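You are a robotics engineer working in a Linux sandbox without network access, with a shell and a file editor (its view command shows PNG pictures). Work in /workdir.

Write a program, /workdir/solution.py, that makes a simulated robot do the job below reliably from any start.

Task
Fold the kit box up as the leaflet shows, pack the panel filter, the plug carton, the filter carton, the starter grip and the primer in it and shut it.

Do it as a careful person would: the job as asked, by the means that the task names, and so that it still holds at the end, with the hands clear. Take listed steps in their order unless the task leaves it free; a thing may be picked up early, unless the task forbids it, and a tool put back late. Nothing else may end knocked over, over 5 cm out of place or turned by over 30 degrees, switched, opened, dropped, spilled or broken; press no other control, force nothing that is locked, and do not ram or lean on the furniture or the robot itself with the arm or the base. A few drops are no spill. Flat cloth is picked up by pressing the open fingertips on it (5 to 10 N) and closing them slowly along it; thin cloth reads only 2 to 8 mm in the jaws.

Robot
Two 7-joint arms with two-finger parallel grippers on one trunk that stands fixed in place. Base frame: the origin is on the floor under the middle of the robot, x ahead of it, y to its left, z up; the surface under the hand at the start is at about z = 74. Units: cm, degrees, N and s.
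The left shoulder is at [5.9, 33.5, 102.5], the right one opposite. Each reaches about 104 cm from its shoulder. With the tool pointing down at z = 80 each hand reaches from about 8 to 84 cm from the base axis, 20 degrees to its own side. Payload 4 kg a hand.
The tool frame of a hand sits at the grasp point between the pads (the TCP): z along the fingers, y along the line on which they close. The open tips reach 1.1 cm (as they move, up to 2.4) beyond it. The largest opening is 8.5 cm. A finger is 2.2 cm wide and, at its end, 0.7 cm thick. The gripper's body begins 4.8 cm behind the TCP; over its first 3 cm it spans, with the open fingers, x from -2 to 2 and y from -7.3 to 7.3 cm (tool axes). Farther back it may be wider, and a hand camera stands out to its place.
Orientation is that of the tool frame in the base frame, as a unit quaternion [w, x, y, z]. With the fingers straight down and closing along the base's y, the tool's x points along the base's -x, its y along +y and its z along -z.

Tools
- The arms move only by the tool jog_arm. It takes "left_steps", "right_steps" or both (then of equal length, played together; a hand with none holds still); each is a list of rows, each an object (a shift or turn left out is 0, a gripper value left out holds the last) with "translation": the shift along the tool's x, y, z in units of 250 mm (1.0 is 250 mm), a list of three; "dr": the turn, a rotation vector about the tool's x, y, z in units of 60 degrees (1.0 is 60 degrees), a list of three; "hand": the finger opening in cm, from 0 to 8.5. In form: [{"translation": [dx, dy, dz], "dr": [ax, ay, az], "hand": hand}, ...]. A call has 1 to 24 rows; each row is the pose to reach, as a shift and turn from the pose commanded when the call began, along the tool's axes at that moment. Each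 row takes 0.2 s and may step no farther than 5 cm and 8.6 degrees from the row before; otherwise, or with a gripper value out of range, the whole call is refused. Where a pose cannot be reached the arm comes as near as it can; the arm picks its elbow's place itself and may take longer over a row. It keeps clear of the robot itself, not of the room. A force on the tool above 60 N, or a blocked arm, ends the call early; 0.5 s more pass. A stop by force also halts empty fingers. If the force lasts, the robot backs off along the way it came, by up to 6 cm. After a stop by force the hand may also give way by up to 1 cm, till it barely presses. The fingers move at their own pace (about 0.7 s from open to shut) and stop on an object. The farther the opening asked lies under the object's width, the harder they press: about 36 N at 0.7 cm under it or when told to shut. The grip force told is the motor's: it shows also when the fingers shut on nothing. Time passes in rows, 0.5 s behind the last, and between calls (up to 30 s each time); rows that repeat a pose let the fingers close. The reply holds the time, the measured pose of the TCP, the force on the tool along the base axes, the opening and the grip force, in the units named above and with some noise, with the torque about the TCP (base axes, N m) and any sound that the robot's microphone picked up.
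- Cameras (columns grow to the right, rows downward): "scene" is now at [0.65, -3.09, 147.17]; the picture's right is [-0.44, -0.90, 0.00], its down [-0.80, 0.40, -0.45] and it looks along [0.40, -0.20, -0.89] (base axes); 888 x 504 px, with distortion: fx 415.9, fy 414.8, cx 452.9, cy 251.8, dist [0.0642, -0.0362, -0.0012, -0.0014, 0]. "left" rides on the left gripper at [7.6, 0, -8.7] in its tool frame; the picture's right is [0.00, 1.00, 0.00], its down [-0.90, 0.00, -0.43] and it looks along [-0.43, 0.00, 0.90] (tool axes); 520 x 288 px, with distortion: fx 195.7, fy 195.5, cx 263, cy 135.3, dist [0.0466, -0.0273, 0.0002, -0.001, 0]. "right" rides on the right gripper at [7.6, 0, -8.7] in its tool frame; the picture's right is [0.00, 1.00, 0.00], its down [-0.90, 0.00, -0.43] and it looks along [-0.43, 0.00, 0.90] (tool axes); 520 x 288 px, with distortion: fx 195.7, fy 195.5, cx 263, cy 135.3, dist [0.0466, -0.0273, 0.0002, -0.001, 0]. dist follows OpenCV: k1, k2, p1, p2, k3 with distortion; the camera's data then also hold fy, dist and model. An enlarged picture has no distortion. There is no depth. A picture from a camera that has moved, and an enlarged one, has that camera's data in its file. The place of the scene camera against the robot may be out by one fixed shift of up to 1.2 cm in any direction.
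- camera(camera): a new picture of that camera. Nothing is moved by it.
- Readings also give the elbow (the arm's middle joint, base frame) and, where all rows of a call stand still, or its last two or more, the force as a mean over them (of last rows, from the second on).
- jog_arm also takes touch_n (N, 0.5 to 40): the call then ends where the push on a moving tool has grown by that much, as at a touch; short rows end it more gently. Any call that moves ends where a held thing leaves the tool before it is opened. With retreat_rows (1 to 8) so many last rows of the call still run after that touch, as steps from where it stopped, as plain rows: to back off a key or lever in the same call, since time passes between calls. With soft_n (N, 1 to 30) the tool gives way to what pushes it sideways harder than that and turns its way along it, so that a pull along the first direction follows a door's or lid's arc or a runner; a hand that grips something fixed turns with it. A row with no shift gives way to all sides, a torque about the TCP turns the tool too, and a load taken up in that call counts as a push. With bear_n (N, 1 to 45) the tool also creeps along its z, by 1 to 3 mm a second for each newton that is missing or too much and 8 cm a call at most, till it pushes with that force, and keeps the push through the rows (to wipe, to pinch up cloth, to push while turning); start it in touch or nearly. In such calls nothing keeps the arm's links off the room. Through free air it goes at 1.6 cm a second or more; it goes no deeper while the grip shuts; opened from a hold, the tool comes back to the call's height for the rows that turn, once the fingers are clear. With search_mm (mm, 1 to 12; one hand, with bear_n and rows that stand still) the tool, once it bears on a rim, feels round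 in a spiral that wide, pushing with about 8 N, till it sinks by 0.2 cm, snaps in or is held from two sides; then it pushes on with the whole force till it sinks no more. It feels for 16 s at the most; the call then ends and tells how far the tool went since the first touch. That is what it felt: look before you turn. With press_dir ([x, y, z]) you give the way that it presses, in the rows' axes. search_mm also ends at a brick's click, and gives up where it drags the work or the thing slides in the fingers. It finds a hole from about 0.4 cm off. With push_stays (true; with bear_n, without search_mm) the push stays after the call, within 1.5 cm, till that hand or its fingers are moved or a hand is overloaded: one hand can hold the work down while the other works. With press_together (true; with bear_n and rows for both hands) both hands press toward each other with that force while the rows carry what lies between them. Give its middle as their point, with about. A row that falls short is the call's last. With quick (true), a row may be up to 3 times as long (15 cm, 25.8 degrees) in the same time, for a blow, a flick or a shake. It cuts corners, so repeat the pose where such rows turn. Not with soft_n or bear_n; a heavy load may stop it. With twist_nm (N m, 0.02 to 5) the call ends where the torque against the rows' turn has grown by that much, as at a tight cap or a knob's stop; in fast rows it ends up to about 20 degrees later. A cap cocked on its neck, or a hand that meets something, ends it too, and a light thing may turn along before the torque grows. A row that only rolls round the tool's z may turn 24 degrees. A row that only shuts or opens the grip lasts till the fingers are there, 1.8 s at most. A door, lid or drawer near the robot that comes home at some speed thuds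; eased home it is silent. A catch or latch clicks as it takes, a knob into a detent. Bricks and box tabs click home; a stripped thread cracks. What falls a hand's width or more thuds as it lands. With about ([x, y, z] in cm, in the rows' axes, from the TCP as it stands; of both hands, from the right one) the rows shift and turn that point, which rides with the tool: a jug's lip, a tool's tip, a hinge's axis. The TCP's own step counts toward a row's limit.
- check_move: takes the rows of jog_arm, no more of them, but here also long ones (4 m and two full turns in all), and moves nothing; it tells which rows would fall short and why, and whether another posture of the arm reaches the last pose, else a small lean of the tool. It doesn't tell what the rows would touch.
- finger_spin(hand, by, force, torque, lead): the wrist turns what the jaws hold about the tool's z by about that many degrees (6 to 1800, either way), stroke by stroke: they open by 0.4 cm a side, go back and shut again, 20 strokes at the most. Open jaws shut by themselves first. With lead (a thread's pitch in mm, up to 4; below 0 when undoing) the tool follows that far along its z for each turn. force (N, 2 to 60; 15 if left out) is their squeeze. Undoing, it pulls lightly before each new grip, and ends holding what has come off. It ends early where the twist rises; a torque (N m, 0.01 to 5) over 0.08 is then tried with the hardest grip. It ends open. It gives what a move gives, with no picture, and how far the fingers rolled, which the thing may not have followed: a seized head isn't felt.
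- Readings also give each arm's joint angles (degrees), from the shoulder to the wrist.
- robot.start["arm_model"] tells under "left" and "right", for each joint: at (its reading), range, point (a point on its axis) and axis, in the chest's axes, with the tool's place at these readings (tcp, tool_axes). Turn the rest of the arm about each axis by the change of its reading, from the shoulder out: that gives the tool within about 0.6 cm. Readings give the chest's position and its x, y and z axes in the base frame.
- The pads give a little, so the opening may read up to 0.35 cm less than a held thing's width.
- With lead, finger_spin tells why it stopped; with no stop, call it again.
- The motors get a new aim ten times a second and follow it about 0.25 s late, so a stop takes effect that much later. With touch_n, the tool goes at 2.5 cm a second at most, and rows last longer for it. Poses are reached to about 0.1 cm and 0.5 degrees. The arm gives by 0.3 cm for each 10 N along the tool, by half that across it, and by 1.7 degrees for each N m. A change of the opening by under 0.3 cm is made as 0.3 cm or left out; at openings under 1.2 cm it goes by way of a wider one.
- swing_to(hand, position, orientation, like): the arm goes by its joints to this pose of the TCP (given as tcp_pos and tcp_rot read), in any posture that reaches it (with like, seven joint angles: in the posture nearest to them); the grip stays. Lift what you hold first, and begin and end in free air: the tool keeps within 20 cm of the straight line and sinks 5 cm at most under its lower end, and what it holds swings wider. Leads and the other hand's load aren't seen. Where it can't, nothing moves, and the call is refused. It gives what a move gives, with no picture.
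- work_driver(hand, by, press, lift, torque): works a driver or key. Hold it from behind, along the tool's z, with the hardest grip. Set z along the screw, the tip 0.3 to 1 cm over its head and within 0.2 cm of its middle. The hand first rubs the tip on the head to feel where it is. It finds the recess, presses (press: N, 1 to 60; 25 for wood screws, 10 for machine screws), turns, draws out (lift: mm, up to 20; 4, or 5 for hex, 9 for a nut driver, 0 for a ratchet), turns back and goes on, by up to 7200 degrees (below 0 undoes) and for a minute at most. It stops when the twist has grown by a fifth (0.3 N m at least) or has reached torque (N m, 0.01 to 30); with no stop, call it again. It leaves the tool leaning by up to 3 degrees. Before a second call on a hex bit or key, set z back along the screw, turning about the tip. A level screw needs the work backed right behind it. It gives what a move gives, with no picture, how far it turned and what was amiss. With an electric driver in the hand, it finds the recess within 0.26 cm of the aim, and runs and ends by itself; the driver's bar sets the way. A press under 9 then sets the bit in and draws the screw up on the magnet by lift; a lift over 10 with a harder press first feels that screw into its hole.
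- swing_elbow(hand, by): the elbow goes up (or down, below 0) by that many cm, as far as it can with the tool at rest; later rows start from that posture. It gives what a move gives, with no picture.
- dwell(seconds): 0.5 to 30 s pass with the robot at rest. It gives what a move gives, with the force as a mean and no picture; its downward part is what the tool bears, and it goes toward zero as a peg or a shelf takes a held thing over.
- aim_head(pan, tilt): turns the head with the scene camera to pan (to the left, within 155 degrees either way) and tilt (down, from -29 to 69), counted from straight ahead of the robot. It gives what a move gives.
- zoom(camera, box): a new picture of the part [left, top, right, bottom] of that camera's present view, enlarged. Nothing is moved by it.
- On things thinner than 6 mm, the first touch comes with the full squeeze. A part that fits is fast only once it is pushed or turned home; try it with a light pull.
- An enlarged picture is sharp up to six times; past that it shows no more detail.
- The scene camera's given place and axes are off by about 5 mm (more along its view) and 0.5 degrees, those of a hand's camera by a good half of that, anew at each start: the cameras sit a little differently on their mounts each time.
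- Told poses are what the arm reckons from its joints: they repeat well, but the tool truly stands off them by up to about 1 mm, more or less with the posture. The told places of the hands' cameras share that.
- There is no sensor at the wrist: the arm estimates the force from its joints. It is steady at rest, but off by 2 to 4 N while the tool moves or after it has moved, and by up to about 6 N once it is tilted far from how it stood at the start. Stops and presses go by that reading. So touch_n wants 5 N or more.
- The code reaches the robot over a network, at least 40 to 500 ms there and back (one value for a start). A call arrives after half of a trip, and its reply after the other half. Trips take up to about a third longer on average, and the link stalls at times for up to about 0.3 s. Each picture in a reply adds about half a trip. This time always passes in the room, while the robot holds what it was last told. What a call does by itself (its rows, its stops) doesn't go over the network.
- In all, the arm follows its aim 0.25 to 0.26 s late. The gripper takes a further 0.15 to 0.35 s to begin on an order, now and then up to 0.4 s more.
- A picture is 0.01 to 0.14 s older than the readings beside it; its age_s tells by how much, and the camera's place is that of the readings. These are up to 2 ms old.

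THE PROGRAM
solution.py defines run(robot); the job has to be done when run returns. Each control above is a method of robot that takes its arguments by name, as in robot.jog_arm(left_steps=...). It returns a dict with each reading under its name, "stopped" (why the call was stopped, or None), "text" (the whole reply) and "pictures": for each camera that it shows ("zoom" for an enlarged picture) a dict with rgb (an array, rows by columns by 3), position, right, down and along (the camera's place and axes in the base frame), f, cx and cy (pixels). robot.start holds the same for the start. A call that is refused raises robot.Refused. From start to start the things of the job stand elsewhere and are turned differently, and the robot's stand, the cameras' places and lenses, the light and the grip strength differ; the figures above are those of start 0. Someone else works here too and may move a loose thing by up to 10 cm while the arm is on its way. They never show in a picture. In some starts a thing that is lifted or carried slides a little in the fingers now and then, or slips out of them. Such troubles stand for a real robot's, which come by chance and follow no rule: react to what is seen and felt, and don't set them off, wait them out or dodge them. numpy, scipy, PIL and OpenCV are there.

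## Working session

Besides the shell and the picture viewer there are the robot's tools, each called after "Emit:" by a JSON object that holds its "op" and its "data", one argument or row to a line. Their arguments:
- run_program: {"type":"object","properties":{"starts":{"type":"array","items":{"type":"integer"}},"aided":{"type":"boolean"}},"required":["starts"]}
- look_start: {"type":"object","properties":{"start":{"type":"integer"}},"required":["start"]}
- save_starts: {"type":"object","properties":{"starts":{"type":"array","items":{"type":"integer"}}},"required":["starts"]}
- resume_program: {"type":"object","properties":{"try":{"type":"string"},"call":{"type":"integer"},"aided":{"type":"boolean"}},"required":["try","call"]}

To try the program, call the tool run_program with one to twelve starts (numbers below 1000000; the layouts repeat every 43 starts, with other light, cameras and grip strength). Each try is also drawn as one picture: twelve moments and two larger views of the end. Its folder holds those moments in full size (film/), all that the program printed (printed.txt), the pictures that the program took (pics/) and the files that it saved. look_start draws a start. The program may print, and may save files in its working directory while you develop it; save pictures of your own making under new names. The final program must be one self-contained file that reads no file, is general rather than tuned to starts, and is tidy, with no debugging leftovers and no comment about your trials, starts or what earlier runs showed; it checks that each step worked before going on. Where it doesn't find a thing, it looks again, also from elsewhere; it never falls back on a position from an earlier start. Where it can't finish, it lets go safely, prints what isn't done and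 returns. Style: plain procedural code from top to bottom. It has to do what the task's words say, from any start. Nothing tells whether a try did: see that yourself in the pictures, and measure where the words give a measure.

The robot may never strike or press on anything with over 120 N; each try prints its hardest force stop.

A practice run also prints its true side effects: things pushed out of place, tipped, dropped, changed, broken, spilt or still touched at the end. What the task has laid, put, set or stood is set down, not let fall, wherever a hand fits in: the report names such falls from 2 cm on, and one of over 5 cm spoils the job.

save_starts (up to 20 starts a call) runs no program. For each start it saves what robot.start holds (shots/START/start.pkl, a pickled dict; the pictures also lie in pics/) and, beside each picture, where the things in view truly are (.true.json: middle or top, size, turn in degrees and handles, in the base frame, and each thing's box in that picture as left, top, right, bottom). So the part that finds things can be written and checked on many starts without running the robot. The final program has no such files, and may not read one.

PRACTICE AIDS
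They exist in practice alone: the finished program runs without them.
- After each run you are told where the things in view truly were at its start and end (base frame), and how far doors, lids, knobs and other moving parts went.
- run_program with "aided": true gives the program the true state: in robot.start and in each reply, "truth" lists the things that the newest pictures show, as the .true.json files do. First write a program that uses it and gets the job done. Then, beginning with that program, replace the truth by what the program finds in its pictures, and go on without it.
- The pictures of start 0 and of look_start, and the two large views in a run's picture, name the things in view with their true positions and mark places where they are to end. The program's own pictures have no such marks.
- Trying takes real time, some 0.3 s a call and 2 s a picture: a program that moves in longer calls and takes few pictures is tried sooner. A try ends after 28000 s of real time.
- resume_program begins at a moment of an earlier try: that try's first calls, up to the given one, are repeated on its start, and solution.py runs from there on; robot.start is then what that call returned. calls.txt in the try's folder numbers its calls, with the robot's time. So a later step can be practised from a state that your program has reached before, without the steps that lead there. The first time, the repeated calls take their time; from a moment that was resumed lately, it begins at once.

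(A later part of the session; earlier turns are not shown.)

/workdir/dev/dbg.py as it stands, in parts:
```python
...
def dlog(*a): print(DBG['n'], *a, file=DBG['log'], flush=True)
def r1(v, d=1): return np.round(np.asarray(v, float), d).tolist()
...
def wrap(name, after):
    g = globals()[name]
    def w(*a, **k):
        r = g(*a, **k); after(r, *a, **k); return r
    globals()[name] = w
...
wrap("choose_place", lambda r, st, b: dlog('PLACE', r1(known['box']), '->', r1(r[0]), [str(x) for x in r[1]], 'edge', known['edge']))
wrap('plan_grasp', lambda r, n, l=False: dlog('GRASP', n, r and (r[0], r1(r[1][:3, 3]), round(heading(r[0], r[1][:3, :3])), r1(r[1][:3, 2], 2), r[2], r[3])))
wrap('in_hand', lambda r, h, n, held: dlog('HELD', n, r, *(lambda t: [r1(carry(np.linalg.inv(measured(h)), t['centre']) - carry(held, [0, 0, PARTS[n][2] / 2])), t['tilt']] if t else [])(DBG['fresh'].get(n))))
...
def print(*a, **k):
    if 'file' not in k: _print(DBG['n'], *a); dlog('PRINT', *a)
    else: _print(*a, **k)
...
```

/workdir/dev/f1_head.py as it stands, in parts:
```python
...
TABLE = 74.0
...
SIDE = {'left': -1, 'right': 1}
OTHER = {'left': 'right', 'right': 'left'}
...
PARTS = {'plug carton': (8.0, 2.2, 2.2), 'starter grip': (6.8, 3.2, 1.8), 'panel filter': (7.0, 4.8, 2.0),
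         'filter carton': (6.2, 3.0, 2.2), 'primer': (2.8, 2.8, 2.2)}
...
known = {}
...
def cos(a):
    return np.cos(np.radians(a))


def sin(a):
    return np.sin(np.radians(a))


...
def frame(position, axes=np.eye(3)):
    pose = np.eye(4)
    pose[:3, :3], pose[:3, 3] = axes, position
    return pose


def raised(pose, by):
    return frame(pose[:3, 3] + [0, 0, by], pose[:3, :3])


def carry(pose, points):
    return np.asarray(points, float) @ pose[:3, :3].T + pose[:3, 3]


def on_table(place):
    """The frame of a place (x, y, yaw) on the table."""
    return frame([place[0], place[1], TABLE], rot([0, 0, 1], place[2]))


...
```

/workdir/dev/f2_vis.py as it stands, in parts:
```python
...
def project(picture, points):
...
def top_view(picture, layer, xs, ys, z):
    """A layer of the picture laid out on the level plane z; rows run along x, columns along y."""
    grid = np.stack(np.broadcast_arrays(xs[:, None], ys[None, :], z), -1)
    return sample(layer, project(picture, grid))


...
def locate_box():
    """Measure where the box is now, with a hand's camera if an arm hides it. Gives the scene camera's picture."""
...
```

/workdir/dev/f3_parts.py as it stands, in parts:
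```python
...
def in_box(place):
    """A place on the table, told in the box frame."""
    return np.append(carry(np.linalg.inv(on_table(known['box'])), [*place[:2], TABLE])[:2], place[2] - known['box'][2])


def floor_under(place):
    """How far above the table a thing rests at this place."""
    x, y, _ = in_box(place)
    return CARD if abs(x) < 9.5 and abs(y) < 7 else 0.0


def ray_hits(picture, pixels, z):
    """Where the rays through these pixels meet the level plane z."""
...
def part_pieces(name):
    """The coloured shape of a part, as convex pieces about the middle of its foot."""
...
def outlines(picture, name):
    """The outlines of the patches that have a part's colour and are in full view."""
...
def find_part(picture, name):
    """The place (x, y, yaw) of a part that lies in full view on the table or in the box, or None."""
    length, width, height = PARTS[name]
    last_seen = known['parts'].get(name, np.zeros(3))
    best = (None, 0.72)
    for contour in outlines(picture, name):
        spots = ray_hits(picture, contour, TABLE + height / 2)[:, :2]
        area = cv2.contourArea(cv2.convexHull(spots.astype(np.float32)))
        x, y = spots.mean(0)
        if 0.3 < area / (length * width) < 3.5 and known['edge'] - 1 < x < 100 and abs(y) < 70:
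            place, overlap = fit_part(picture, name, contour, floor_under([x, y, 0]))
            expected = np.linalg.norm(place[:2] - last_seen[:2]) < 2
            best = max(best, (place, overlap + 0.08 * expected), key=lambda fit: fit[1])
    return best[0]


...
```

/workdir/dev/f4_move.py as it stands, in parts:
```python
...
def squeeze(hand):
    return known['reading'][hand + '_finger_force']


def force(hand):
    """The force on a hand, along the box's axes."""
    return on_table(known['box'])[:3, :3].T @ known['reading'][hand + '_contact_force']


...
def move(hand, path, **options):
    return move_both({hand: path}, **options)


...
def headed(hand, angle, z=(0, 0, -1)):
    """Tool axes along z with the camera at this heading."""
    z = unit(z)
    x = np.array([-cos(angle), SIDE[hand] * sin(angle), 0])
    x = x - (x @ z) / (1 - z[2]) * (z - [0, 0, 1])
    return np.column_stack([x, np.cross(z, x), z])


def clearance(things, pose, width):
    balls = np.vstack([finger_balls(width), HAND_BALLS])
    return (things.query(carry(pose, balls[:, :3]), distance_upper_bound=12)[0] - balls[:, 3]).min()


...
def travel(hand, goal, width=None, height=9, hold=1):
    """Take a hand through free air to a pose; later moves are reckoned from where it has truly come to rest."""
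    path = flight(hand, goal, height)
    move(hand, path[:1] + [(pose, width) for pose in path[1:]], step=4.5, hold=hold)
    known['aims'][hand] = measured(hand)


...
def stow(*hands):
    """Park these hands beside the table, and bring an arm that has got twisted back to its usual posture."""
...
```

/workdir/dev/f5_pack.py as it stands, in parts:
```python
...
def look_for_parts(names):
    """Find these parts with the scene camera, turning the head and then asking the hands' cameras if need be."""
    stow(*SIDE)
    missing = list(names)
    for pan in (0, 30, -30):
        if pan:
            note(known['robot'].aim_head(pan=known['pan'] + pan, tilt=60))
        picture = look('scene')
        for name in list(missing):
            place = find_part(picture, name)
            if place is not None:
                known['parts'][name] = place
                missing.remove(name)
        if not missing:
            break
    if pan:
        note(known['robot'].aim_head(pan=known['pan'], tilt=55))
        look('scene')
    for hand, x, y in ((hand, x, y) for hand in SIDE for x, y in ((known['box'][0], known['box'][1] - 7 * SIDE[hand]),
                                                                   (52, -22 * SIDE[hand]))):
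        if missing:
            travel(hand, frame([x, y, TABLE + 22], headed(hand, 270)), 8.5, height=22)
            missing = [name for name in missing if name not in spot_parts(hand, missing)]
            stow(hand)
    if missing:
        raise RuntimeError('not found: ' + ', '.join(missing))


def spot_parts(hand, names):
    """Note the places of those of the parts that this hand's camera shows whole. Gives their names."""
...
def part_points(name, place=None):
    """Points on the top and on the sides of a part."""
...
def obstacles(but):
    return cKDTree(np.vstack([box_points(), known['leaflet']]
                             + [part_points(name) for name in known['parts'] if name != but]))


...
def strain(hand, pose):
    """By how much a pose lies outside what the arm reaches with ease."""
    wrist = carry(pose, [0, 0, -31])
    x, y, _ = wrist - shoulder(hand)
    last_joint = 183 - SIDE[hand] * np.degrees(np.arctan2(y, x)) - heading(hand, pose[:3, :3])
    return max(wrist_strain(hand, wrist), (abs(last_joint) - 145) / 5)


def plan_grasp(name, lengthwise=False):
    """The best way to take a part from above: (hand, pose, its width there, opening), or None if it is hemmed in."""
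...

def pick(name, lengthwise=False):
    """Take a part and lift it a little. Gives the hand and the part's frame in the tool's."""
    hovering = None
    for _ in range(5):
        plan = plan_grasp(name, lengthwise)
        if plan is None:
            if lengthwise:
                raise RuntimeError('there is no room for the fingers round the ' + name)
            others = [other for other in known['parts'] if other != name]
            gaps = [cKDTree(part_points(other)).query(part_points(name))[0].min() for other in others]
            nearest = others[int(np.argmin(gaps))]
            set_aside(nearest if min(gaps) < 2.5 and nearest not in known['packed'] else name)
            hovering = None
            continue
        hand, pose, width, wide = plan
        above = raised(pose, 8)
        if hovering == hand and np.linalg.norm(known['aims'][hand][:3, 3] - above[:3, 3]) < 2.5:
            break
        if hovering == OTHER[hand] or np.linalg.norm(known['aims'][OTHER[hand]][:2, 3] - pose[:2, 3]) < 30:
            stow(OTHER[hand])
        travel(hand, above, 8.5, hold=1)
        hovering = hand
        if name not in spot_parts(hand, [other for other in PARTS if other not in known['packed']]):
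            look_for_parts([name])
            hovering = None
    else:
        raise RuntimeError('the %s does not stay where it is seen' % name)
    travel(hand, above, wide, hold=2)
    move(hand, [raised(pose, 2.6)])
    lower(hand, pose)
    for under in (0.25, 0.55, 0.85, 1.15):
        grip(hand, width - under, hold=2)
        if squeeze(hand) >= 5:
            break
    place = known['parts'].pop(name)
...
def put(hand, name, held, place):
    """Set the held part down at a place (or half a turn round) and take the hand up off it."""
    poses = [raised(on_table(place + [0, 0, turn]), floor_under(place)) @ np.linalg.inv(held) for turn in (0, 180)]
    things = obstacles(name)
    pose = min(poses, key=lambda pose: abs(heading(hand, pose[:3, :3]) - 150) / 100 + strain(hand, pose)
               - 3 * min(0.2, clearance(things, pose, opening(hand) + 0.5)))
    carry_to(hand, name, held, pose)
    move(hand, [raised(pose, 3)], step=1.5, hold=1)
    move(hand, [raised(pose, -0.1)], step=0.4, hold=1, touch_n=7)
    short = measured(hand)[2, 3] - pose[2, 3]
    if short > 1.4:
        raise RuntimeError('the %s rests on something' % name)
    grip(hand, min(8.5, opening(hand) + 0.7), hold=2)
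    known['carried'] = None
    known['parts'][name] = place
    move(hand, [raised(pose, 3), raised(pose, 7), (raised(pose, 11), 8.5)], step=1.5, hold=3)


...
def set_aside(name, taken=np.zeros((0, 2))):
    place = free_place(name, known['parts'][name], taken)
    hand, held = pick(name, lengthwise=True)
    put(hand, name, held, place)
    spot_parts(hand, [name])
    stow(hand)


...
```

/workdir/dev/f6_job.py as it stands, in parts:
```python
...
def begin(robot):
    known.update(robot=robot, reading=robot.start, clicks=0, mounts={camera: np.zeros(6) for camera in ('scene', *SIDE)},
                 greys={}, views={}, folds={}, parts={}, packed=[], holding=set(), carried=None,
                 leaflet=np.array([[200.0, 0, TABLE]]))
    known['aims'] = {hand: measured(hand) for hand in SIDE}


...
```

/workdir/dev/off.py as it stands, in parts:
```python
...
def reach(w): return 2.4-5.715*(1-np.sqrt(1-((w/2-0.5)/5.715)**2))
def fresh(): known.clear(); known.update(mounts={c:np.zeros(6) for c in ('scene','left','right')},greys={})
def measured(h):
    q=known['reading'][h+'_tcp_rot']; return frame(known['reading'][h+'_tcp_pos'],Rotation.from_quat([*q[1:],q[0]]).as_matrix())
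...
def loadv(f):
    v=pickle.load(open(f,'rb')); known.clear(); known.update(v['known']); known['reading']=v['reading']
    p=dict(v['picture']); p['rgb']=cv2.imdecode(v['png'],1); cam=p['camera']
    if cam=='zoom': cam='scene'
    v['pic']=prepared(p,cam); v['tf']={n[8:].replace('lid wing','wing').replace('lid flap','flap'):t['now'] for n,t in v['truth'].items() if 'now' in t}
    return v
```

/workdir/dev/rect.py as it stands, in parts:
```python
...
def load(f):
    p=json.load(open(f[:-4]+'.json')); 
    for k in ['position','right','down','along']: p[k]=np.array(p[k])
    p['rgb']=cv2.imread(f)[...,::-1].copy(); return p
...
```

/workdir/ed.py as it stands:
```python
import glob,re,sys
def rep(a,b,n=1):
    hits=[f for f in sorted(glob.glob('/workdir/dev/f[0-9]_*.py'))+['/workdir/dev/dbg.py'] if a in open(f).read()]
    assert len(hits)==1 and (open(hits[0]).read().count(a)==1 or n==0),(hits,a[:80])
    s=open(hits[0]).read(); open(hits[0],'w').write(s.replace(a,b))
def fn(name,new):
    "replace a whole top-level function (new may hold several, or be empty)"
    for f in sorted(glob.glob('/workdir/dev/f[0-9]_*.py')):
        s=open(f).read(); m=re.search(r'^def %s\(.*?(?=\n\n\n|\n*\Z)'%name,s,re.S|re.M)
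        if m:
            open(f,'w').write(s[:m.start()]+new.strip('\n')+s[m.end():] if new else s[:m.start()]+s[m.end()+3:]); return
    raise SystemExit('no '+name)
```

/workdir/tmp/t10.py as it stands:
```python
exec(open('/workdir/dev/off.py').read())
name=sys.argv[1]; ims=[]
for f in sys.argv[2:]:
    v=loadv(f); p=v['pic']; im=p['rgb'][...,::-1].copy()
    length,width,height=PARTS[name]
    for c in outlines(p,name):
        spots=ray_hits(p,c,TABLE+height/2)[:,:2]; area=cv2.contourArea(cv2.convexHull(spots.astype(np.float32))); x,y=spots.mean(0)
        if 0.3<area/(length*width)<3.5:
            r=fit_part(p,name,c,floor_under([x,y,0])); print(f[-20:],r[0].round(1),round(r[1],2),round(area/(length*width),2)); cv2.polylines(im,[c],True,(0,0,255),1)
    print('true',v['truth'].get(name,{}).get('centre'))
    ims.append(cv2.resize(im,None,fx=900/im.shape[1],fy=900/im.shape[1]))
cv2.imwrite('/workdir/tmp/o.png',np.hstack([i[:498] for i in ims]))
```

View /workdir/tmp/o.png

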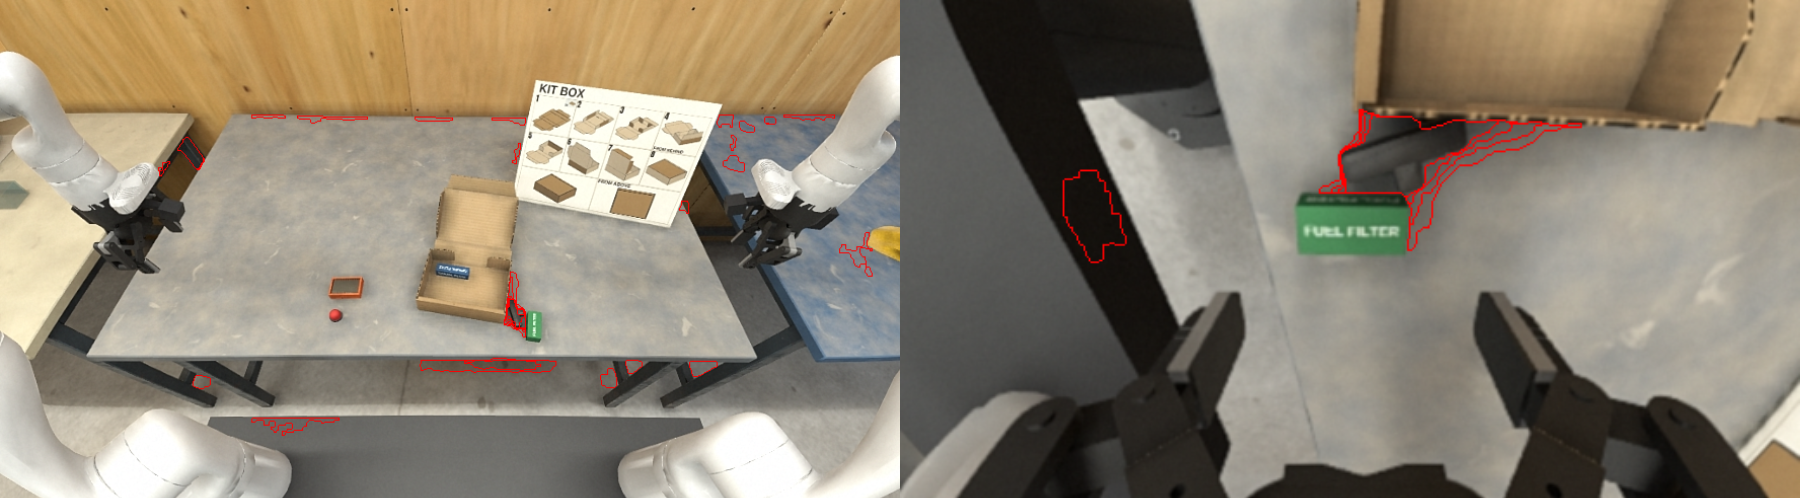

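```bash
cd /workdir && python3 - <<'E'
from ed import *
rep('''def pick(name, lengthwise=False):
    """Take a part and lift it a little. Gives the hand and the part's frame in the tool's."""
    hovering = None
    for _ in range(5):
        plan = plan_grasp(name, lengthwise)
        if plan is None:
            if lengthwise:
                raise RuntimeError('there is no room for the fingers round the ' + name)
            others = [other for other in known['parts'] if other != name]
            gaps = [cKDTree(part_points(other)).query(part_points(name))[0].min() for other in others]
            nearest = others[int(np.argmin(gaps))]
            set_aside(nearest if min(gaps) < 2.5 and nearest not in known['packed'] else name)
            hovering = None
            continue
''','''def way_out(name):
    """The shift along the table, or along the box's floor, that gives a part the most room."""
    place, things = known['parts'][name], obstacles(name).data
    rims, outline = cKDTree(things[np.abs(things[:, 2] - TABLE - 3) < 2.4, :2]), part_points(name)[:, :2]

    def room(shift):
        gaps = [np.minimum(rims.query(outline + t * shift[:2])[0], 2.5) for t in (0.3, 0.6, 1)]
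        return sum(gap.min() + 0.3 * gap.mean() for gap in gaps) - 0.1 * np.linalg.norm(shift)

    shifts = [far * np.array([cos(a), sin(a), 0]) for far in (1.5, 3, 4.5, 6) for a in range(0, 360, 15)]
    return max((shift for shift in shifts if floor_under(place + shift) == floor_under(place)
                and place[0] + shift[0] > min(place[0], known['edge'] + 6)), key=room)


def drag(name):
    """Press closed fingers on a part that is hemmed in, and draw it to where it has more room."""
    place, shift, things = known['parts'][name], way_out(name), obstacles(name)
    top = carry(on_table(place), [0, 0.7 * (name == 'starter grip'), floor_under(place) + PARTS[name][2]])
    hand, pose = min(((hand, frame(top + [0, 0, reach(0)], headed(hand, side))) for hand in SIDE for side in range(45, 256, 15)),
                     key=lambda way: strain(*way) + 0.02 * SIDE[way[0]] * place[1] - min(1, clearance(things, way[1], 0)))
    stow(OTHER[hand])
    travel(hand, raised(pose, 5), 0, hold=3)
    idle = force(hand)[2]
    if move(hand, [raised(pose, -0.8)], step=0.4, hold=1, touch_n=6):
        start = known['aims'][hand]
        move(hand, [start] * 4 + [frame(start[:3, 3] + shift, start[:3, :3])], step=0.4, hold=2, bear_n=float(max(idle + 6, 3)))
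        known['aims'][hand] = measured(hand)
        known['parts'][name] = place + shift
    move(hand, [raised(known['aims'][hand], 6), (raised(known['aims'][hand], 10), 8.5)], step=1.5, hold=3)
    if not spot_parts(hand, [name]):
        look_for_parts([name])
    stow(hand)
    locate_box()


def pick(name, lengthwise=False):
    """Take a part and lift it a little. Gives the hand and the part's frame in the tool's."""
    hovering = None
    for _ in range(7):
        plan = plan_grasp(name, lengthwise)
        if plan is None:
            (set_aside if plan_grasp(name, lengthwise=True) else drag)(name)
            hovering = None
            continue
''')
rep("raise RuntimeError('the %s does not stay where it is seen' % name)","raise RuntimeError('the fingers do not get round the ' + name)")
rep('''    short = measured(hand)[2, 3] - pose[2, 3]
    if short > 1.4:
        raise''','''    if squeeze(hand) < 2:
        raise RuntimeError('the %s slipped out of the hand' % name)
    if floor_under(place) and measured(hand)[2, 3] > pose[2, 3] + 1.4:
        raise''')
rep('''    if missing:
        raise RuntimeError('not found: ' + ', '.join(missing))''','''    if missing:
        known['unclear'].update(missing)
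        raise RuntimeError('not found: ' + ', '.join(missing))''')
rep("best = (None, 0.72)","best = (None, 0.55 if name in known['unclear'] else 0.72)")
rep("overlap + 0.08 * expected","overlap + 0.14 * expected")
rep('''    """The place (x, y, yaw) of a part that lies in full view on the table or in the box, or None."""''',
'''    """The place (x, y, yaw) of a part that lies in full view on the table or in the box, or None.

    A poorer match will do where the part was last seen, and for a part that a whole search has missed.
    """''')
rep("packed=[], holding=set(), carried=None,","packed=[], unclear=set(), holding=set(), carried=None,")
rep("wrap('plan_grasp', lambda r, n, l=False:","wrap('way_out', lambda r, n: dlog('DRAG', n, r1(in_box(known['parts'][n])), '->', r1(in_box(known['parts'][n] + r))))\nwrap('plan_grasp', lambda r, n, lengthwise=False:")
E
sed -i "s/^def fresh(): known.clear(); known.update(/def fresh(): known.clear(); known.update(unclear=set(),/; s/known.clear(); known.update(v\['known'\])/known.clear(); known['unclear']=set(); known.update(v['known'])/" dev/off.py
./mk from=062_start57:307:8 tries=3
```

```text
(no output)
```

Emit:
{"op": "resume_program", "data": {
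  "try": "runs/062_start57",
  "call": 307,
  "aided": true
}}

```text
start 57: the program ran to its end; ended at 779 s after 97 calls; force stops 0; side effects: none; picture: runs/065_start57/film.png
truly, at the start (base frame, cm): kit box middle [52.1, 1.0, 74.1], turned -103.0 degrees; panel filter middle [43.9, 25.8, 75.0], turned 91.0 degrees; kit box inside top [52.2, 1.0, 74.3], turned -103.0 degrees; plug carton middle [55.9, 31.0, 75.1], turned 153.0 degrees; filter carton middle [34.3, -17.0, 75.1], turned -9.0 degrees; starter grip middle [51.9, -31.2, 74.9], turned 173.0 degrees; primer middle [37.0, 27.1, 75.1], turned 38.0 degrees; kit box right side middle [49.4, -10.8, 74.1], turned to 0.0 degrees (shut 90.0, open 0.0); kit box right back ear middle [58.8, -12.9, 74.1], turned to 0.0 degrees (shut 90.0, open 0.0); kit box right front ear middle [39.9, -8.7, 74.1], turned to -0.0 degrees (shut 90.0, open 0.0); kit box back wall middle [61.5, -1.1, 74.1], turned to -0.0 degrees (shut 90.0, open 0.0); kit box right lid wing middle [68.2, -13.9, 74.1], turned to 0.0 degrees (shut 90.0, open 0.0); kit box front wall middle [42.7, 3.1, 74.1], turned to -0.0 degrees (shut 90.0, open 0.0); kit box lid middle [70.4, -3.1, 74.1], turned to 0.0 degrees (shut 90.0, open 0.0); kit box wall top middle [40.0, 3.7, 74.1], turned to -0.0 degrees (shut 90.0, open 0.0); kit box inner wall middle [37.3, 4.3, 74.1], turned to -0.0 degrees (shut 90.0, open 0.0)
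truly, at the end (base frame, cm): kit box middle [44.0, -2.1, 74.1], turned -100.0 degrees; panel filter middle [43.9, 25.8, 75.0], turned 91.0 degrees; kit box inside top [44.2, -2.1, 74.3], turned -100.0 degrees; plug carton middle [48.3, 1.0, 75.4], turned 80.0 degrees; filter carton middle [34.2, -17.2, 75.1], turned -12.0 degrees; starter grip middle [42.6, -16.7, 74.9], turned 10.0 degrees; primer middle [37.0, 27.1, 75.1], turned 38.0 degrees; leaflet middle [77.4, -38.2, 87.3], turned -105.0 degrees; kit box right lid wing middle [57.9, -14.0, 82.5], turned to 89.6 degrees (shut 90.0, open 0.0)
truly, parts that move: kit box right side turns from 90 (shut) to 0 (open) degrees: 0 at the start, 0 to 151 on the way, 89.4 at the end; kit box right back ear turns from 90 (shut) to 0 (open) degrees: 0 at the start, -41.3 to 154.4 on the way, 84.7 at the end; kit box right front ear turns from 90 (shut) to 0 (open) degrees: -0 at the start, -41.4 to 156.9 on the way, 89.6 at the end; kit box back wall turns from 90 (shut) to 0 (open) degrees: -0 at the start, -0.2 to 35.8 on the way, 35.3 at the end; kit box right lid wing turns from 90 (shut) to 0 (open) degrees: 0 at the start, 0 to 169.5 on the way, 89.6 at the end; kit box front wall turns from 90 (shut) to 0 (open) degrees: -0 at the start, -0 to 91.1 on the way, 89.7 at the end; kit box lid turns from 90 (shut) to 0 (open) degrees: 0 at the start, 0 to 0.2 on the way, 0.2 at the end; kit box wall top turns from 90 (shut) to 0 (open) degrees: -0 at the start, -0 to 79.9 on the way, 74.1 at the end
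342 Trouble on the way to pack the starter grip: the fingers do not get round the starter grip.
372 Trouble on the way to pack the starter grip: the fingers do not get round the starter grip.
402 Trouble on the way to pack the starter grip: the fingers do not get round the starter grip.
404 stopped by harness
404 end t=779
```

```bash
cd /workdir && ./lg 065_start57 300 342 | cut -c1-200
```

```text
307 === STEP 8 pack the starter grip t=596
308    . stow/park l[-53.7, -12.8, 19.9] F[0, 0, 0] w8.51/0 r[50.7, 5.8, 18.9] F[-1, 1, 4] w4.65/0
309 PART starter grip scene err 1.09 8 tilt 0
309 GRASP starter grip None
309 GRASP starter grip None
309 DRAG starter grip [11.7, -4.9, 298.1] -> [13.8, 0.7, 298.1]
310    . stow/park l[-53.6, -12.7, 20] F[-1, 1, 0] w8.51/0
311    . drag/travel r[12.3, -4.6, 6.7] F[1, 1, 3] w0/17
312   TXT stopped in row 15 (right hand): the force on the tool changed by as much as was asked; the commanded pose now lies on the row's line, as far along as the tool got
312    . pick/drag r[12.3, -4.6, 1.8] F[-2, 1, 4] w0/17
313    . pick/drag r[14.3, 1, 1.8] F[-1, -3, 8] w0/11
314    . pick/drag r[14.4, 1, 13] F[-1, 2, 0] w8.51/0
315 PART starter grip right err 1.23 10.4 tilt 0
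316    . stow/park r[50.7, 5.8, 19.8] F[-2, 3, 2] w8.51/0
317 LOC [44.2, -2.1, -100.1] err[0.2, 0, 0.1] yaw-0.1 | rw=90
317 GRASP starter grip ('right', [43.5, -15.9, 77], 160, [0, 0, -1], 3.2, 5)
318    . pick/travel r[13.7, 1.8, 10] F[0, 1, 4] w8.51/0
319 PART starter grip missed under hand
320    . stow/park l[-53.7, -12.7, 20] F[1, -0, -1] w8.51/0 r[50.8, 5.8, 19.9] F[-1, 2, 3] w8.51/0
322 PART starter grip scene err 0.33 1.8 tilt 0
322 GRASP starter grip ('right', [42.7, -16.4, 77], 168, [0, 0, -1], 3.2, 5)
323    . pick/travel r[14.2, 1.1, 10.2] F[-0, 1, 3] w8.51/0
324 PART starter grip missed under hand
325    . stow/park l[-53.7, -12.8, 20] F[1, 1, -0] w8.51/0 r[50.8, 5.6, 19.9] F[-1, 1, 1] w8.51/0
326 PART starter grip scene err 0.33 1.8 tilt 0
326 GRASP starter grip ('right', [42.7, -16.4, 77], 168, [0, 0, -1], 3.2, 5)
327    . pick/travel r[14.4, 1.3, 9.9] F[0, 0, 1] w8.51/0
328 PART starter grip missed under hand
329    . stow/park l[-53.6, -12.7, 20] F[1, 1, -2] w8.51/0 r[50.7, 5.8, 20.1] F[-2, 1, 0] w8.51/0
330 PART starter grip scene err 0.33 1.8 tilt 0
330 GRASP starter grip ('right', [42.7, -16.4, 77], 168, [0, 0, -1], 3.2, 5)
331    . pick/travel r[14.3, 1.1, 10] F[-0, 1, 1] w8.51/0
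332 PART starter grip missed under hand
333    . stow/park l[-53.7, -12.8, 20.1] F[-0, 0, -0] w8.51/0 r[50.7, 5.9, 20] F[-2, -0, 1] w8.51/0
334 PART starter grip scene err 0.32 1.5 tilt 0
334 GRASP starter grip ('right', [42.7, -16.4, 77], 169, [0, 0, -1], 3.2, 5)
335    . pick/travel r[14.3, 1, 10] F[2, 2, 2] w8.51/0
336 PART starter grip missed under hand
337    . stow/park l[-53.7, -12.8, 20] F[-1, 1, -1] w8.51/0 r[50.8, 5.9, 19.8] F[-3, 1, 4] w8.51/0
338 PART starter grip scene err 0.34 1.7 tilt 0
338 GRASP starter grip ('right', [42.7, -16.4, 77], 168, [0, 0, -1], 3.2, 5)
339    . pick/travel r[14.3, 1, 10] F[0, 1, 2] w8.51/0
340 PART starter grip missed under hand
341    . stow/park l[-53.7, -12.7, 20] F[-0, 0, -2] w8.51/0 r[50.7, 5.9, 20.1] F[-4, 1, 1] w8.51/0
342 PART starter grip scene err 0.29 0.7 tilt 0
342 PRINT Trouble on the way to pack the starter grip: the fingers do not get round the starter grip.
```

```bash
cd /workdir && python3 tmp/t10.py 'starter grip' runs/065_start57/v315_*parts.pkl runs/065_start57/v324_*_parts.pkl
```

```text
t57/v315_2_parts.pkl [ 20.4 -11.4 260.5] 0.54 1.05
t57/v315_2_parts.pkl [ 43.8 -15.1  -1.9] 0.43 2.05
t57/v315_2_parts.pkl [ 20.4 -11.4 260.5] 0.54 1.05
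t57/v315_2_parts.pkl [ 43.5 -14.5 197.9] 0.59 1.67
t57/v315_2_parts.pkl [ 43.9 -15.8  18.1] 0.64 1.32
t57/v315_2_parts.pkl [ 22.2 -12.1  64.4] 0.28 0.36
t57/v315_2_parts.pkl [ 43.5 -15.9  20.4] 0.71 1.12
t57/v315_2_parts.pkl [ 22.2 -12.1  64.4] 0.28 0.36
t57/v315_2_parts.pkl [ 42.9 -16.2 371.9] 0.43 0.75
t57/v315_2_parts.pkl [ 22.1 -12.1  64.4] 0.28 0.36
true [42.6, -16.7, 74.9]
t57/v324_6_parts.pkl [ 23.7 -20.6  56.2] 0.25 0.32
t57/v324_6_parts.pkl [ 23.7 -20.6  56.2] 0.25 0.32
t57/v324_6_parts.pkl [ 23.7 -20.6  56.2] 0.25 0.32
t57/v324_6_parts.pkl [ 44.5 -14.  196.1] 0.37 2.92
t57/v324_6_parts.pkl [ 23.7 -20.6  56.2] 0.25 0.32
t57/v324_6_parts.pkl [ 44.6 -14.  198. ] 0.44 2.26
t57/v324_6_parts.pkl [ 23.7 -20.6  56.2] 0.25 0.32
t57/v324_6_parts.pkl [ 44.2 -14.3 205.6] 0.49 1.87
t57/v324_6_parts.pkl [ 23.7 -20.6  56.2] 0.25 0.32
t57/v324_6_parts.pkl [ 44.6 -14.4 218.7] 0.59 1.14
true [42.6, -16.7, 74.9]
```

View /workdir/tmp/o.png

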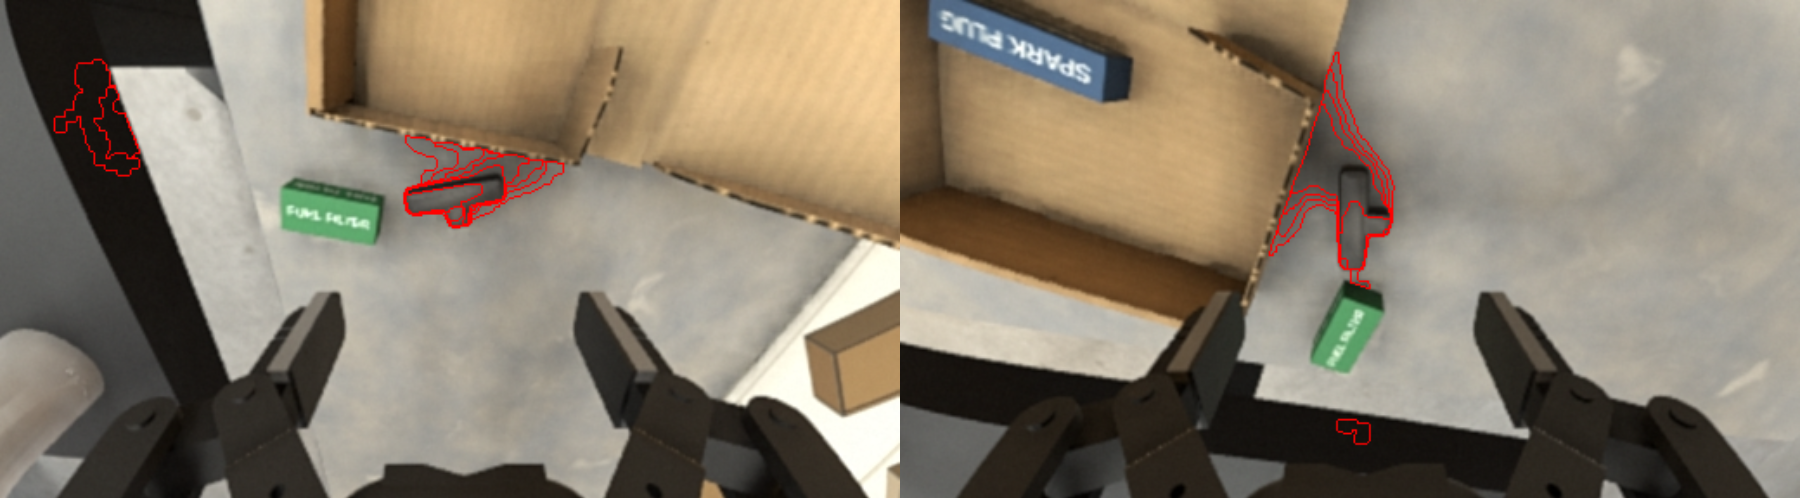

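```bash
cd /workdir && cat tmp/t6.py; ls runs/*/v*_parts.pkl | wc -l; nproc; cat > tmp/t20.py <<'E'
exec(open('/workdir/dev/off.py').read())
from multiprocessing import Pool
cv2.setNumThreads(1)
exec(open('/workdir/tmp/new.py').read())
def one(f):
    try: v=loadv(f)
    except Exception as e: return None
    p=v['pic']; t=v['truth'].get('starter grip'); known.setdefault('edge',20)
    out=[]
    for keep in (1,0):
        if not keep: known['parts'].pop('starter grip',None)
        t0=time.time(); a=find_part(p,'starter grip'); t1=time.time(); b=find_grip(p,True); t2=time.time()
        out.append((a,b,t1-t0,t2-t1))
    under=p['camera']=='scene' or (t and np.linalg.norm(np.array(t['centre'][:2])-measured(p['camera'])[:2,3])<6)
    return f,p['camera'],t,under,out
fs=sorted(glob.glob('/workdir/runs/05[1-9]*/v*_parts.pkl')+glob.glob('/workdir/runs/06*/v*_parts.pkl'))
R=[r for r in Pool().map(one,fs,chunksize=4) if r]
pickle.dump(R,open('/workdir/tmp/R.pkl','wb'))
E
cat > tmp/new.py <<'E'
def grip_near(picture, spot):
    """The place near a spot at which the starter grip's outline follows steps to dark grey best, and how well."""
    step, half, z = 0.12, 42, floor_under([*spot, 0])
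    xs, ys = (v + step * np.arange(-half - 25, half + 26) for v in spot)
    level = TABLE + z + 0.9
    light = top_view(picture, picture['light'], xs, ys, level)
    grey = top_view(picture, (np.abs(picture['warmth']) < 0.3) & (np.abs(picture['green']) < 0.15) & (picture['light'] < -0.2) & ~picture['hidden'], xs, ys, level)
    slopes = np.dstack(np.gradient(light, step))
    slopes /= np.hypot(np.linalg.norm(slopes, axis=2, keepdims=True), 0.4)
    best = (None, -1, 0, 0)
    for yaw in range(0, 360, 3):
        figure = np.zeros((2 * half + 1, 2 * half + 1), np.uint8)
        for piece in part_pieces('starter grip'):
            rays = carry(on_table([*spot, yaw]), piece + [0, 0, z]) - picture['eye']
            spots = (picture['eye'] + rays * (level - picture['eye'][2]) / rays[:, 2:])[:, :2]
            cv2.fillPoly(figure, [cv2.convexHull(np.round(8 * ((spots - spot) / step + half))[:, ::-1].astype(np.int32))], 1, shift=3)
        figure = figure.astype(np.float32)
        edges = np.dstack(np.gradient(-cv2.GaussianBlur(figure, (0, 0), 0.8)))
        e = cv2.matchTemplate(slopes.astype(np.float32), edges, cv2.TM_CCORR) / np.linalg.norm(edges, axis=2).sum()
        g = cv2.matchTemplate(grey, figure, cv2.TM_CCORR) / figure.sum()
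        scores = e * g
        i, j = np.unravel_index(scores.argmax(), scores.shape)
        if scores[i, j] > best[1]:
            best = (np.array([xs[i + half], ys[j + half], yaw]), scores[i, j], e[i, j], g[i, j])
    return best

def find_grip(picture, dbg=False):
    name='starter grip'
    length, width, height = PARTS[name]
    seeds = []
    for contour in outlines(picture, name):
        spots = ray_hits(picture, contour, TABLE + height / 2)[:, :2]
        area = cv2.contourArea(cv2.convexHull(spots.astype(np.float32)))
        x, y = spots.mean(0)
        if 0.3 < area / (length * width) < 3.5 and known['edge'] - 1 < x < 100 and abs(y) < 70:
            if all(np.hypot(x - a, y - b) > 1.5 for a, b in seeds): seeds.append((x, y))
    if name in known['parts'] and all(np.linalg.norm(known['parts'][name][:2] - s) > 1.5 for s in seeds): seeds.append(known['parts'][name][:2])
    return sorted((grip_near(picture, np.array(s)) for s in seeds), key=lambda b: -b[1])
E
cat > tmp/t21.py <<'E'
import pickle,numpy as np
R=pickle.load(open('/workdir/tmp/R.pkl','rb'))
def err(r,t): return np.linalg.norm(r[:2]-t['centre'][:2]), abs((r[2]-t['yaw']+180)%360-180)
for cam in ('scene','hand under','hand far'):
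    S=[r for r in R if r[2] and (r[1]=='scene')==(cam=='scene') and (cam=='scene' or bool(r[3])==(cam=='hand under'))]
    old=[err(r[4][0][0],r[2]) for r in S if r[4][0][0] is not None]
    new=[(*err(r[4][0][1][0][0],r[2]),r[4][0][1][0][1],r[0]) for r in S if r[4][0][1] and r[4][0][1][0][0] is not None]
    print(cam,len(S),'old found',len(old),np.percentile([o[0] for o in old],[50,90,100]).round(2),np.percentile([min(o[1],180-o[1]) for o in old],[50,90,100]).round(1),'flips',sum(o[1]>90 for o in old))
    good=[n for n in new if n[0]<1]
    print('   new good',len(good),np.percentile([o[0] for o in good],[50,90,100]).round(2),np.percentile([min(o[1],180-o[1]) for o in good],[50,90,100]).round(1),'flips',sum(o[1]>90 for o in good),'score',np.percentile([o[2] for o in good],[0,2,10,50]).round(2))
    print('   bad', sorted([(round(n[2],2),round(n[0],1),n[3][14:]) for n in new if n[0]>=1])[::-1][:6])
    print('   low', sorted([(round(n[2],2),round(n[0],1),n[3][14:]) for n in good])[:4])
fp=sorted([(round(float(b[1]),2),b[0].round(0).tolist(),r[0][14:]) for r in R for b in r[4][0][1] if b[0] is not None and (not r[2] or np.linalg.norm(b[0][:2]-r[2]['centre'][:2])>4)])[::-1]
print('false',fp[:10]); print('time',np.mean([r[4][0][2] for r in R]),np.mean([r[4][0][3] for r in R]))
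E
time python3 tmp/t20.py; python3 tmp/t21.py
```

```text
# part finder on all saved samples
exec(open('/workdir/dev/off.py').read())
import os
names=[n for n in PARTS if len(sys.argv)<2 or any(a in n for a in sys.argv[1].split(','))]
def samples():
    for s in range(20):
        fresh(); known['box']=np.array([200,0,0.]); known['parts']={}; known['edge']=18; f=glob.glob(f'/workdir/shots/{s}/pics/*scene.png')[0]
        p=fake(loadpic(f),'scene'); p['hidden'][:]=False
        st=pickle.load(open(f'/workdir/shots/{s}/start.pkl','rb')); known['reading']=st; p=prepared(loadpic(f),'scene')
        t=json.load(open(f[:-4]+'.true.json')); t=t if isinstance(t,list) else t.get('things',t)
        yield f'shot{s}',p,{x['name']:x for x in t},False
    seen=set()
    for f in sorted(glob.glob('/workdir/runs/*/v*_parts.pkl')):
        v=loadv(f); key=(f.split('_start')[1].split('/')[0],v['pic']['camera'],tuple(np.round(v['pic']['eye']/2)),tuple(np.round(v['pic']['along'],1)),len(known['packed']))
        if key in seen or not v['truth']: continue
        seen.add(key); yield f[14:-10],v['pic'],v['truth'],True
stat={}
for tag,p,tr,cal in samples():
    for n in names:
        t=tr.get(n); known['parts']={}; r=find_part(p,n); cam='scene' if p['camera']=='scene' else 'hand'
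        if t is None:
            if r is not None and cal: print(tag,n,'FALSE?',r.round(1))
            continue
        pts=project(p,carry(on_table([*t['centre'][:2],t['yaw']]),np.vstack(part_pieces(n)))); vis=sample(p['hidden'],pts,1).max()==0
        if r is None:
            if vis: print(tag,cam,n,'miss',t['centre'],pts.mean(0).round()); stat.setdefault((n,cam,'miss'),[]).append(1)
            continue
        e=np.linalg.norm(r[:2]-t['centre'][:2]); a=0 if n=='primer' else abs((r[2]-t['yaw']+90)%180-90)
        if cal: stat.setdefault((n,cam,'e'),[]).append(e); stat.setdefault((n,cam,'a'),[]).append(a)
        if e>(0.5 if cal else 2.6) or a>7: print(tag,cam,n,'err',round(e,2),round(a,1),'vis',vis)
for k,x in sorted(stat.items()): print(k,len(x),np.round(np.percentile(x,[50,90,100]),2))
634
2
Still running in the background as job /tmp/bash_jobs.1000/10b32035e9fc (pid 10708).
```

```bash
tail -16 /tmp/bash_jobs.1000/10b32035e9fc/stdout | sed 's/np.float[0-9]*//g' | cut -c1-700; cat /tmp/bash_jobs.1000/10b32035e9fc/stderr
```

```text
634
2
scene 260 old found 260 [0.22 0.37 1.09] [1.3 2.8 8. ] flips 2
   new good 260 [0.18 0.32 0.86] [1. 2. 2.] flips 0 score [0.59 0.79 0.8  0.84]
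   bad []
   low [((0.59), (0.3), '052_start7/v297_83_parts.pkl'), ((0.59), (0.4), '052_start7/v299_84_parts.pkl'), ((0.6), (0.9), '052_start7/v301_85_parts.pkl'), ((0.67), (0.2), '057_start18/v329_89_parts.pkl')]
hand under 84 old found 64 [0.23 0.45 1.23] [ 1.2  3.9 10.4] flips 1
   new good 75 [0.09 0.19 0.78] [1. 2. 2.] flips 0 score [0.29 0.3  0.36 0.74]
   bad [((0.33), (1.4), '057_start18/v345_92_parts.pkl'), ((0.31), (1.3), '051_start12/v334_90_parts.pkl'), ((0.31), (1.2), '062_start15/v356_90_parts.pkl'), ((0.31), (1.1), '057_start15/v397_103_parts.pkl'), ((0.31), (1.0), '062_start47/v360_97_parts.pkl'), ((0.31), (1.0), '057_start10/v326_90_parts.pkl')]
   low [((0.29), (0.2), '052_start5/v312_83_parts.pkl'), ((0.29), (0.3), '057_start7/v375_98_parts.pkl'), ((0.31), (0.1), '051_start19/v313_83_parts.pkl'), ((0.31), (0.2), '062_start50/v365_98_parts.pkl')]
hand far 138 old found 44 [0.19 0.82 1.15] [1.3 3.6 6.2] flips 0
   new good 41 [0.14 0.24 0.95] [1. 2. 5.] flips 0 score [0.31 0.32 0.5  0.54]
   bad [((0.47), (15.9), '052_start7/v332_92_parts.pkl'), ((0.45), (42.3), '062_start57/v324_83_parts.pkl'), ((0.42), (38.4), '051_start12/v270_79_parts.pkl'), ((0.42), (16.8), '052_start7/v364_98_parts.pkl'), ((0.42), (16.7), '062_start50/v368_99_parts.pkl'), ((0.41), (80.9), '057_start14/v287_80_parts.pkl')]
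   low [((0.31), (0.0), '057_start8/v318_88_parts.pkl'), ((0.32), (1.0), '062_start17/v341_89_parts.pkl'), ((0.33), (0.5), '062_start17/v309_83_parts.pkl'), ((0.47), (0.1), '051_start19/v329_86_parts.pkl')]
false [(0.6, [93.0, -67.0, 144.0], '057_start18/v249_73_parts.pkl'), (0.59, [93.0, -67.0, 144.0], '057_start18/v329_89_parts.pkl'), (0.59, [93.0, -67.0, 144.0], '057_start18/v262_77_parts.pkl'), (0.58, [94.0, -67.0, 141.0], '057_start18/v039_10_parts.pkl'), (0.58, [93.0, -67.0, 144.0], '057_start18/v052_14_parts.pkl'), (0.58, [93.0, -67.0, 144.0], '057_start18/v017_3_parts.pkl'), (0.57, [93.0, -67.0, 144.0], '057_start18/v182_52_parts.pkl'), (0.57, [93.0, -67.0, 144.0], '057_start18/v169_48_parts.pkl'), (0.57, [93.0, -67.0, 144.0], '057_start18/v121_37_parts.pkl'), (0.57, [93.0, -67.0, 144.0], '057_start18/v074_21_parts.pkl')]
time 0.5979529688467129 1.4035960604046391

real	15m50.330s
user	30m21.764s
sys	0m1.356s
```

```bash
cd /workdir && cat > tmp/t22.py <<'E'
exec(open('/workdir/dev/off.py').read())
ims=[]
for f in sys.argv[1:]:
    v=loadv('/workdir/runs/'+f); p=v['pic']; t=v['truth']['starter grip']
    pl=[*t['centre'][:2],t['yaw']]; c=project(p,t['centre']).astype(int); r=55 if p['camera']!='scene' else 28
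    def crop(a): 
        a=np.pad(a,[(r,r),(r,r)]+[(0,0)]*(a.ndim-2)); return cv2.resize(a[c[1]:c[1]+2*r,c[0]:c[0]+2*r],(260,260),interpolation=cv2.INTER_CUBIC)
    def g(a,lo,hi): return cv2.cvtColor(np.uint8(np.clip((a-lo)/(hi-lo),0,1)*255),cv2.COLOR_GRAY2BGR)
    im=p['rgb'][...,::-1].copy()
    ims.append(np.vstack([crop(im),crop(g(p['light'],-1.5,.3)),crop(g(p['light']+p['warmth'],-1.3,.7))]))
cv2.imwrite('/workdir/tmp/o.png',np.hstack(ims))
E
python3 tmp/t22.py 057_start18/v345_92_parts.pkl 051_start12/v334_90_parts.pkl 062_start15/v356_90_parts.pkl 052_start5/v312_83_parts.pkl 052_start7/v301_85_parts.pkl $(cd runs; ls 065_start57/v324_*parts.pkl)
```

```text
(no output)
```

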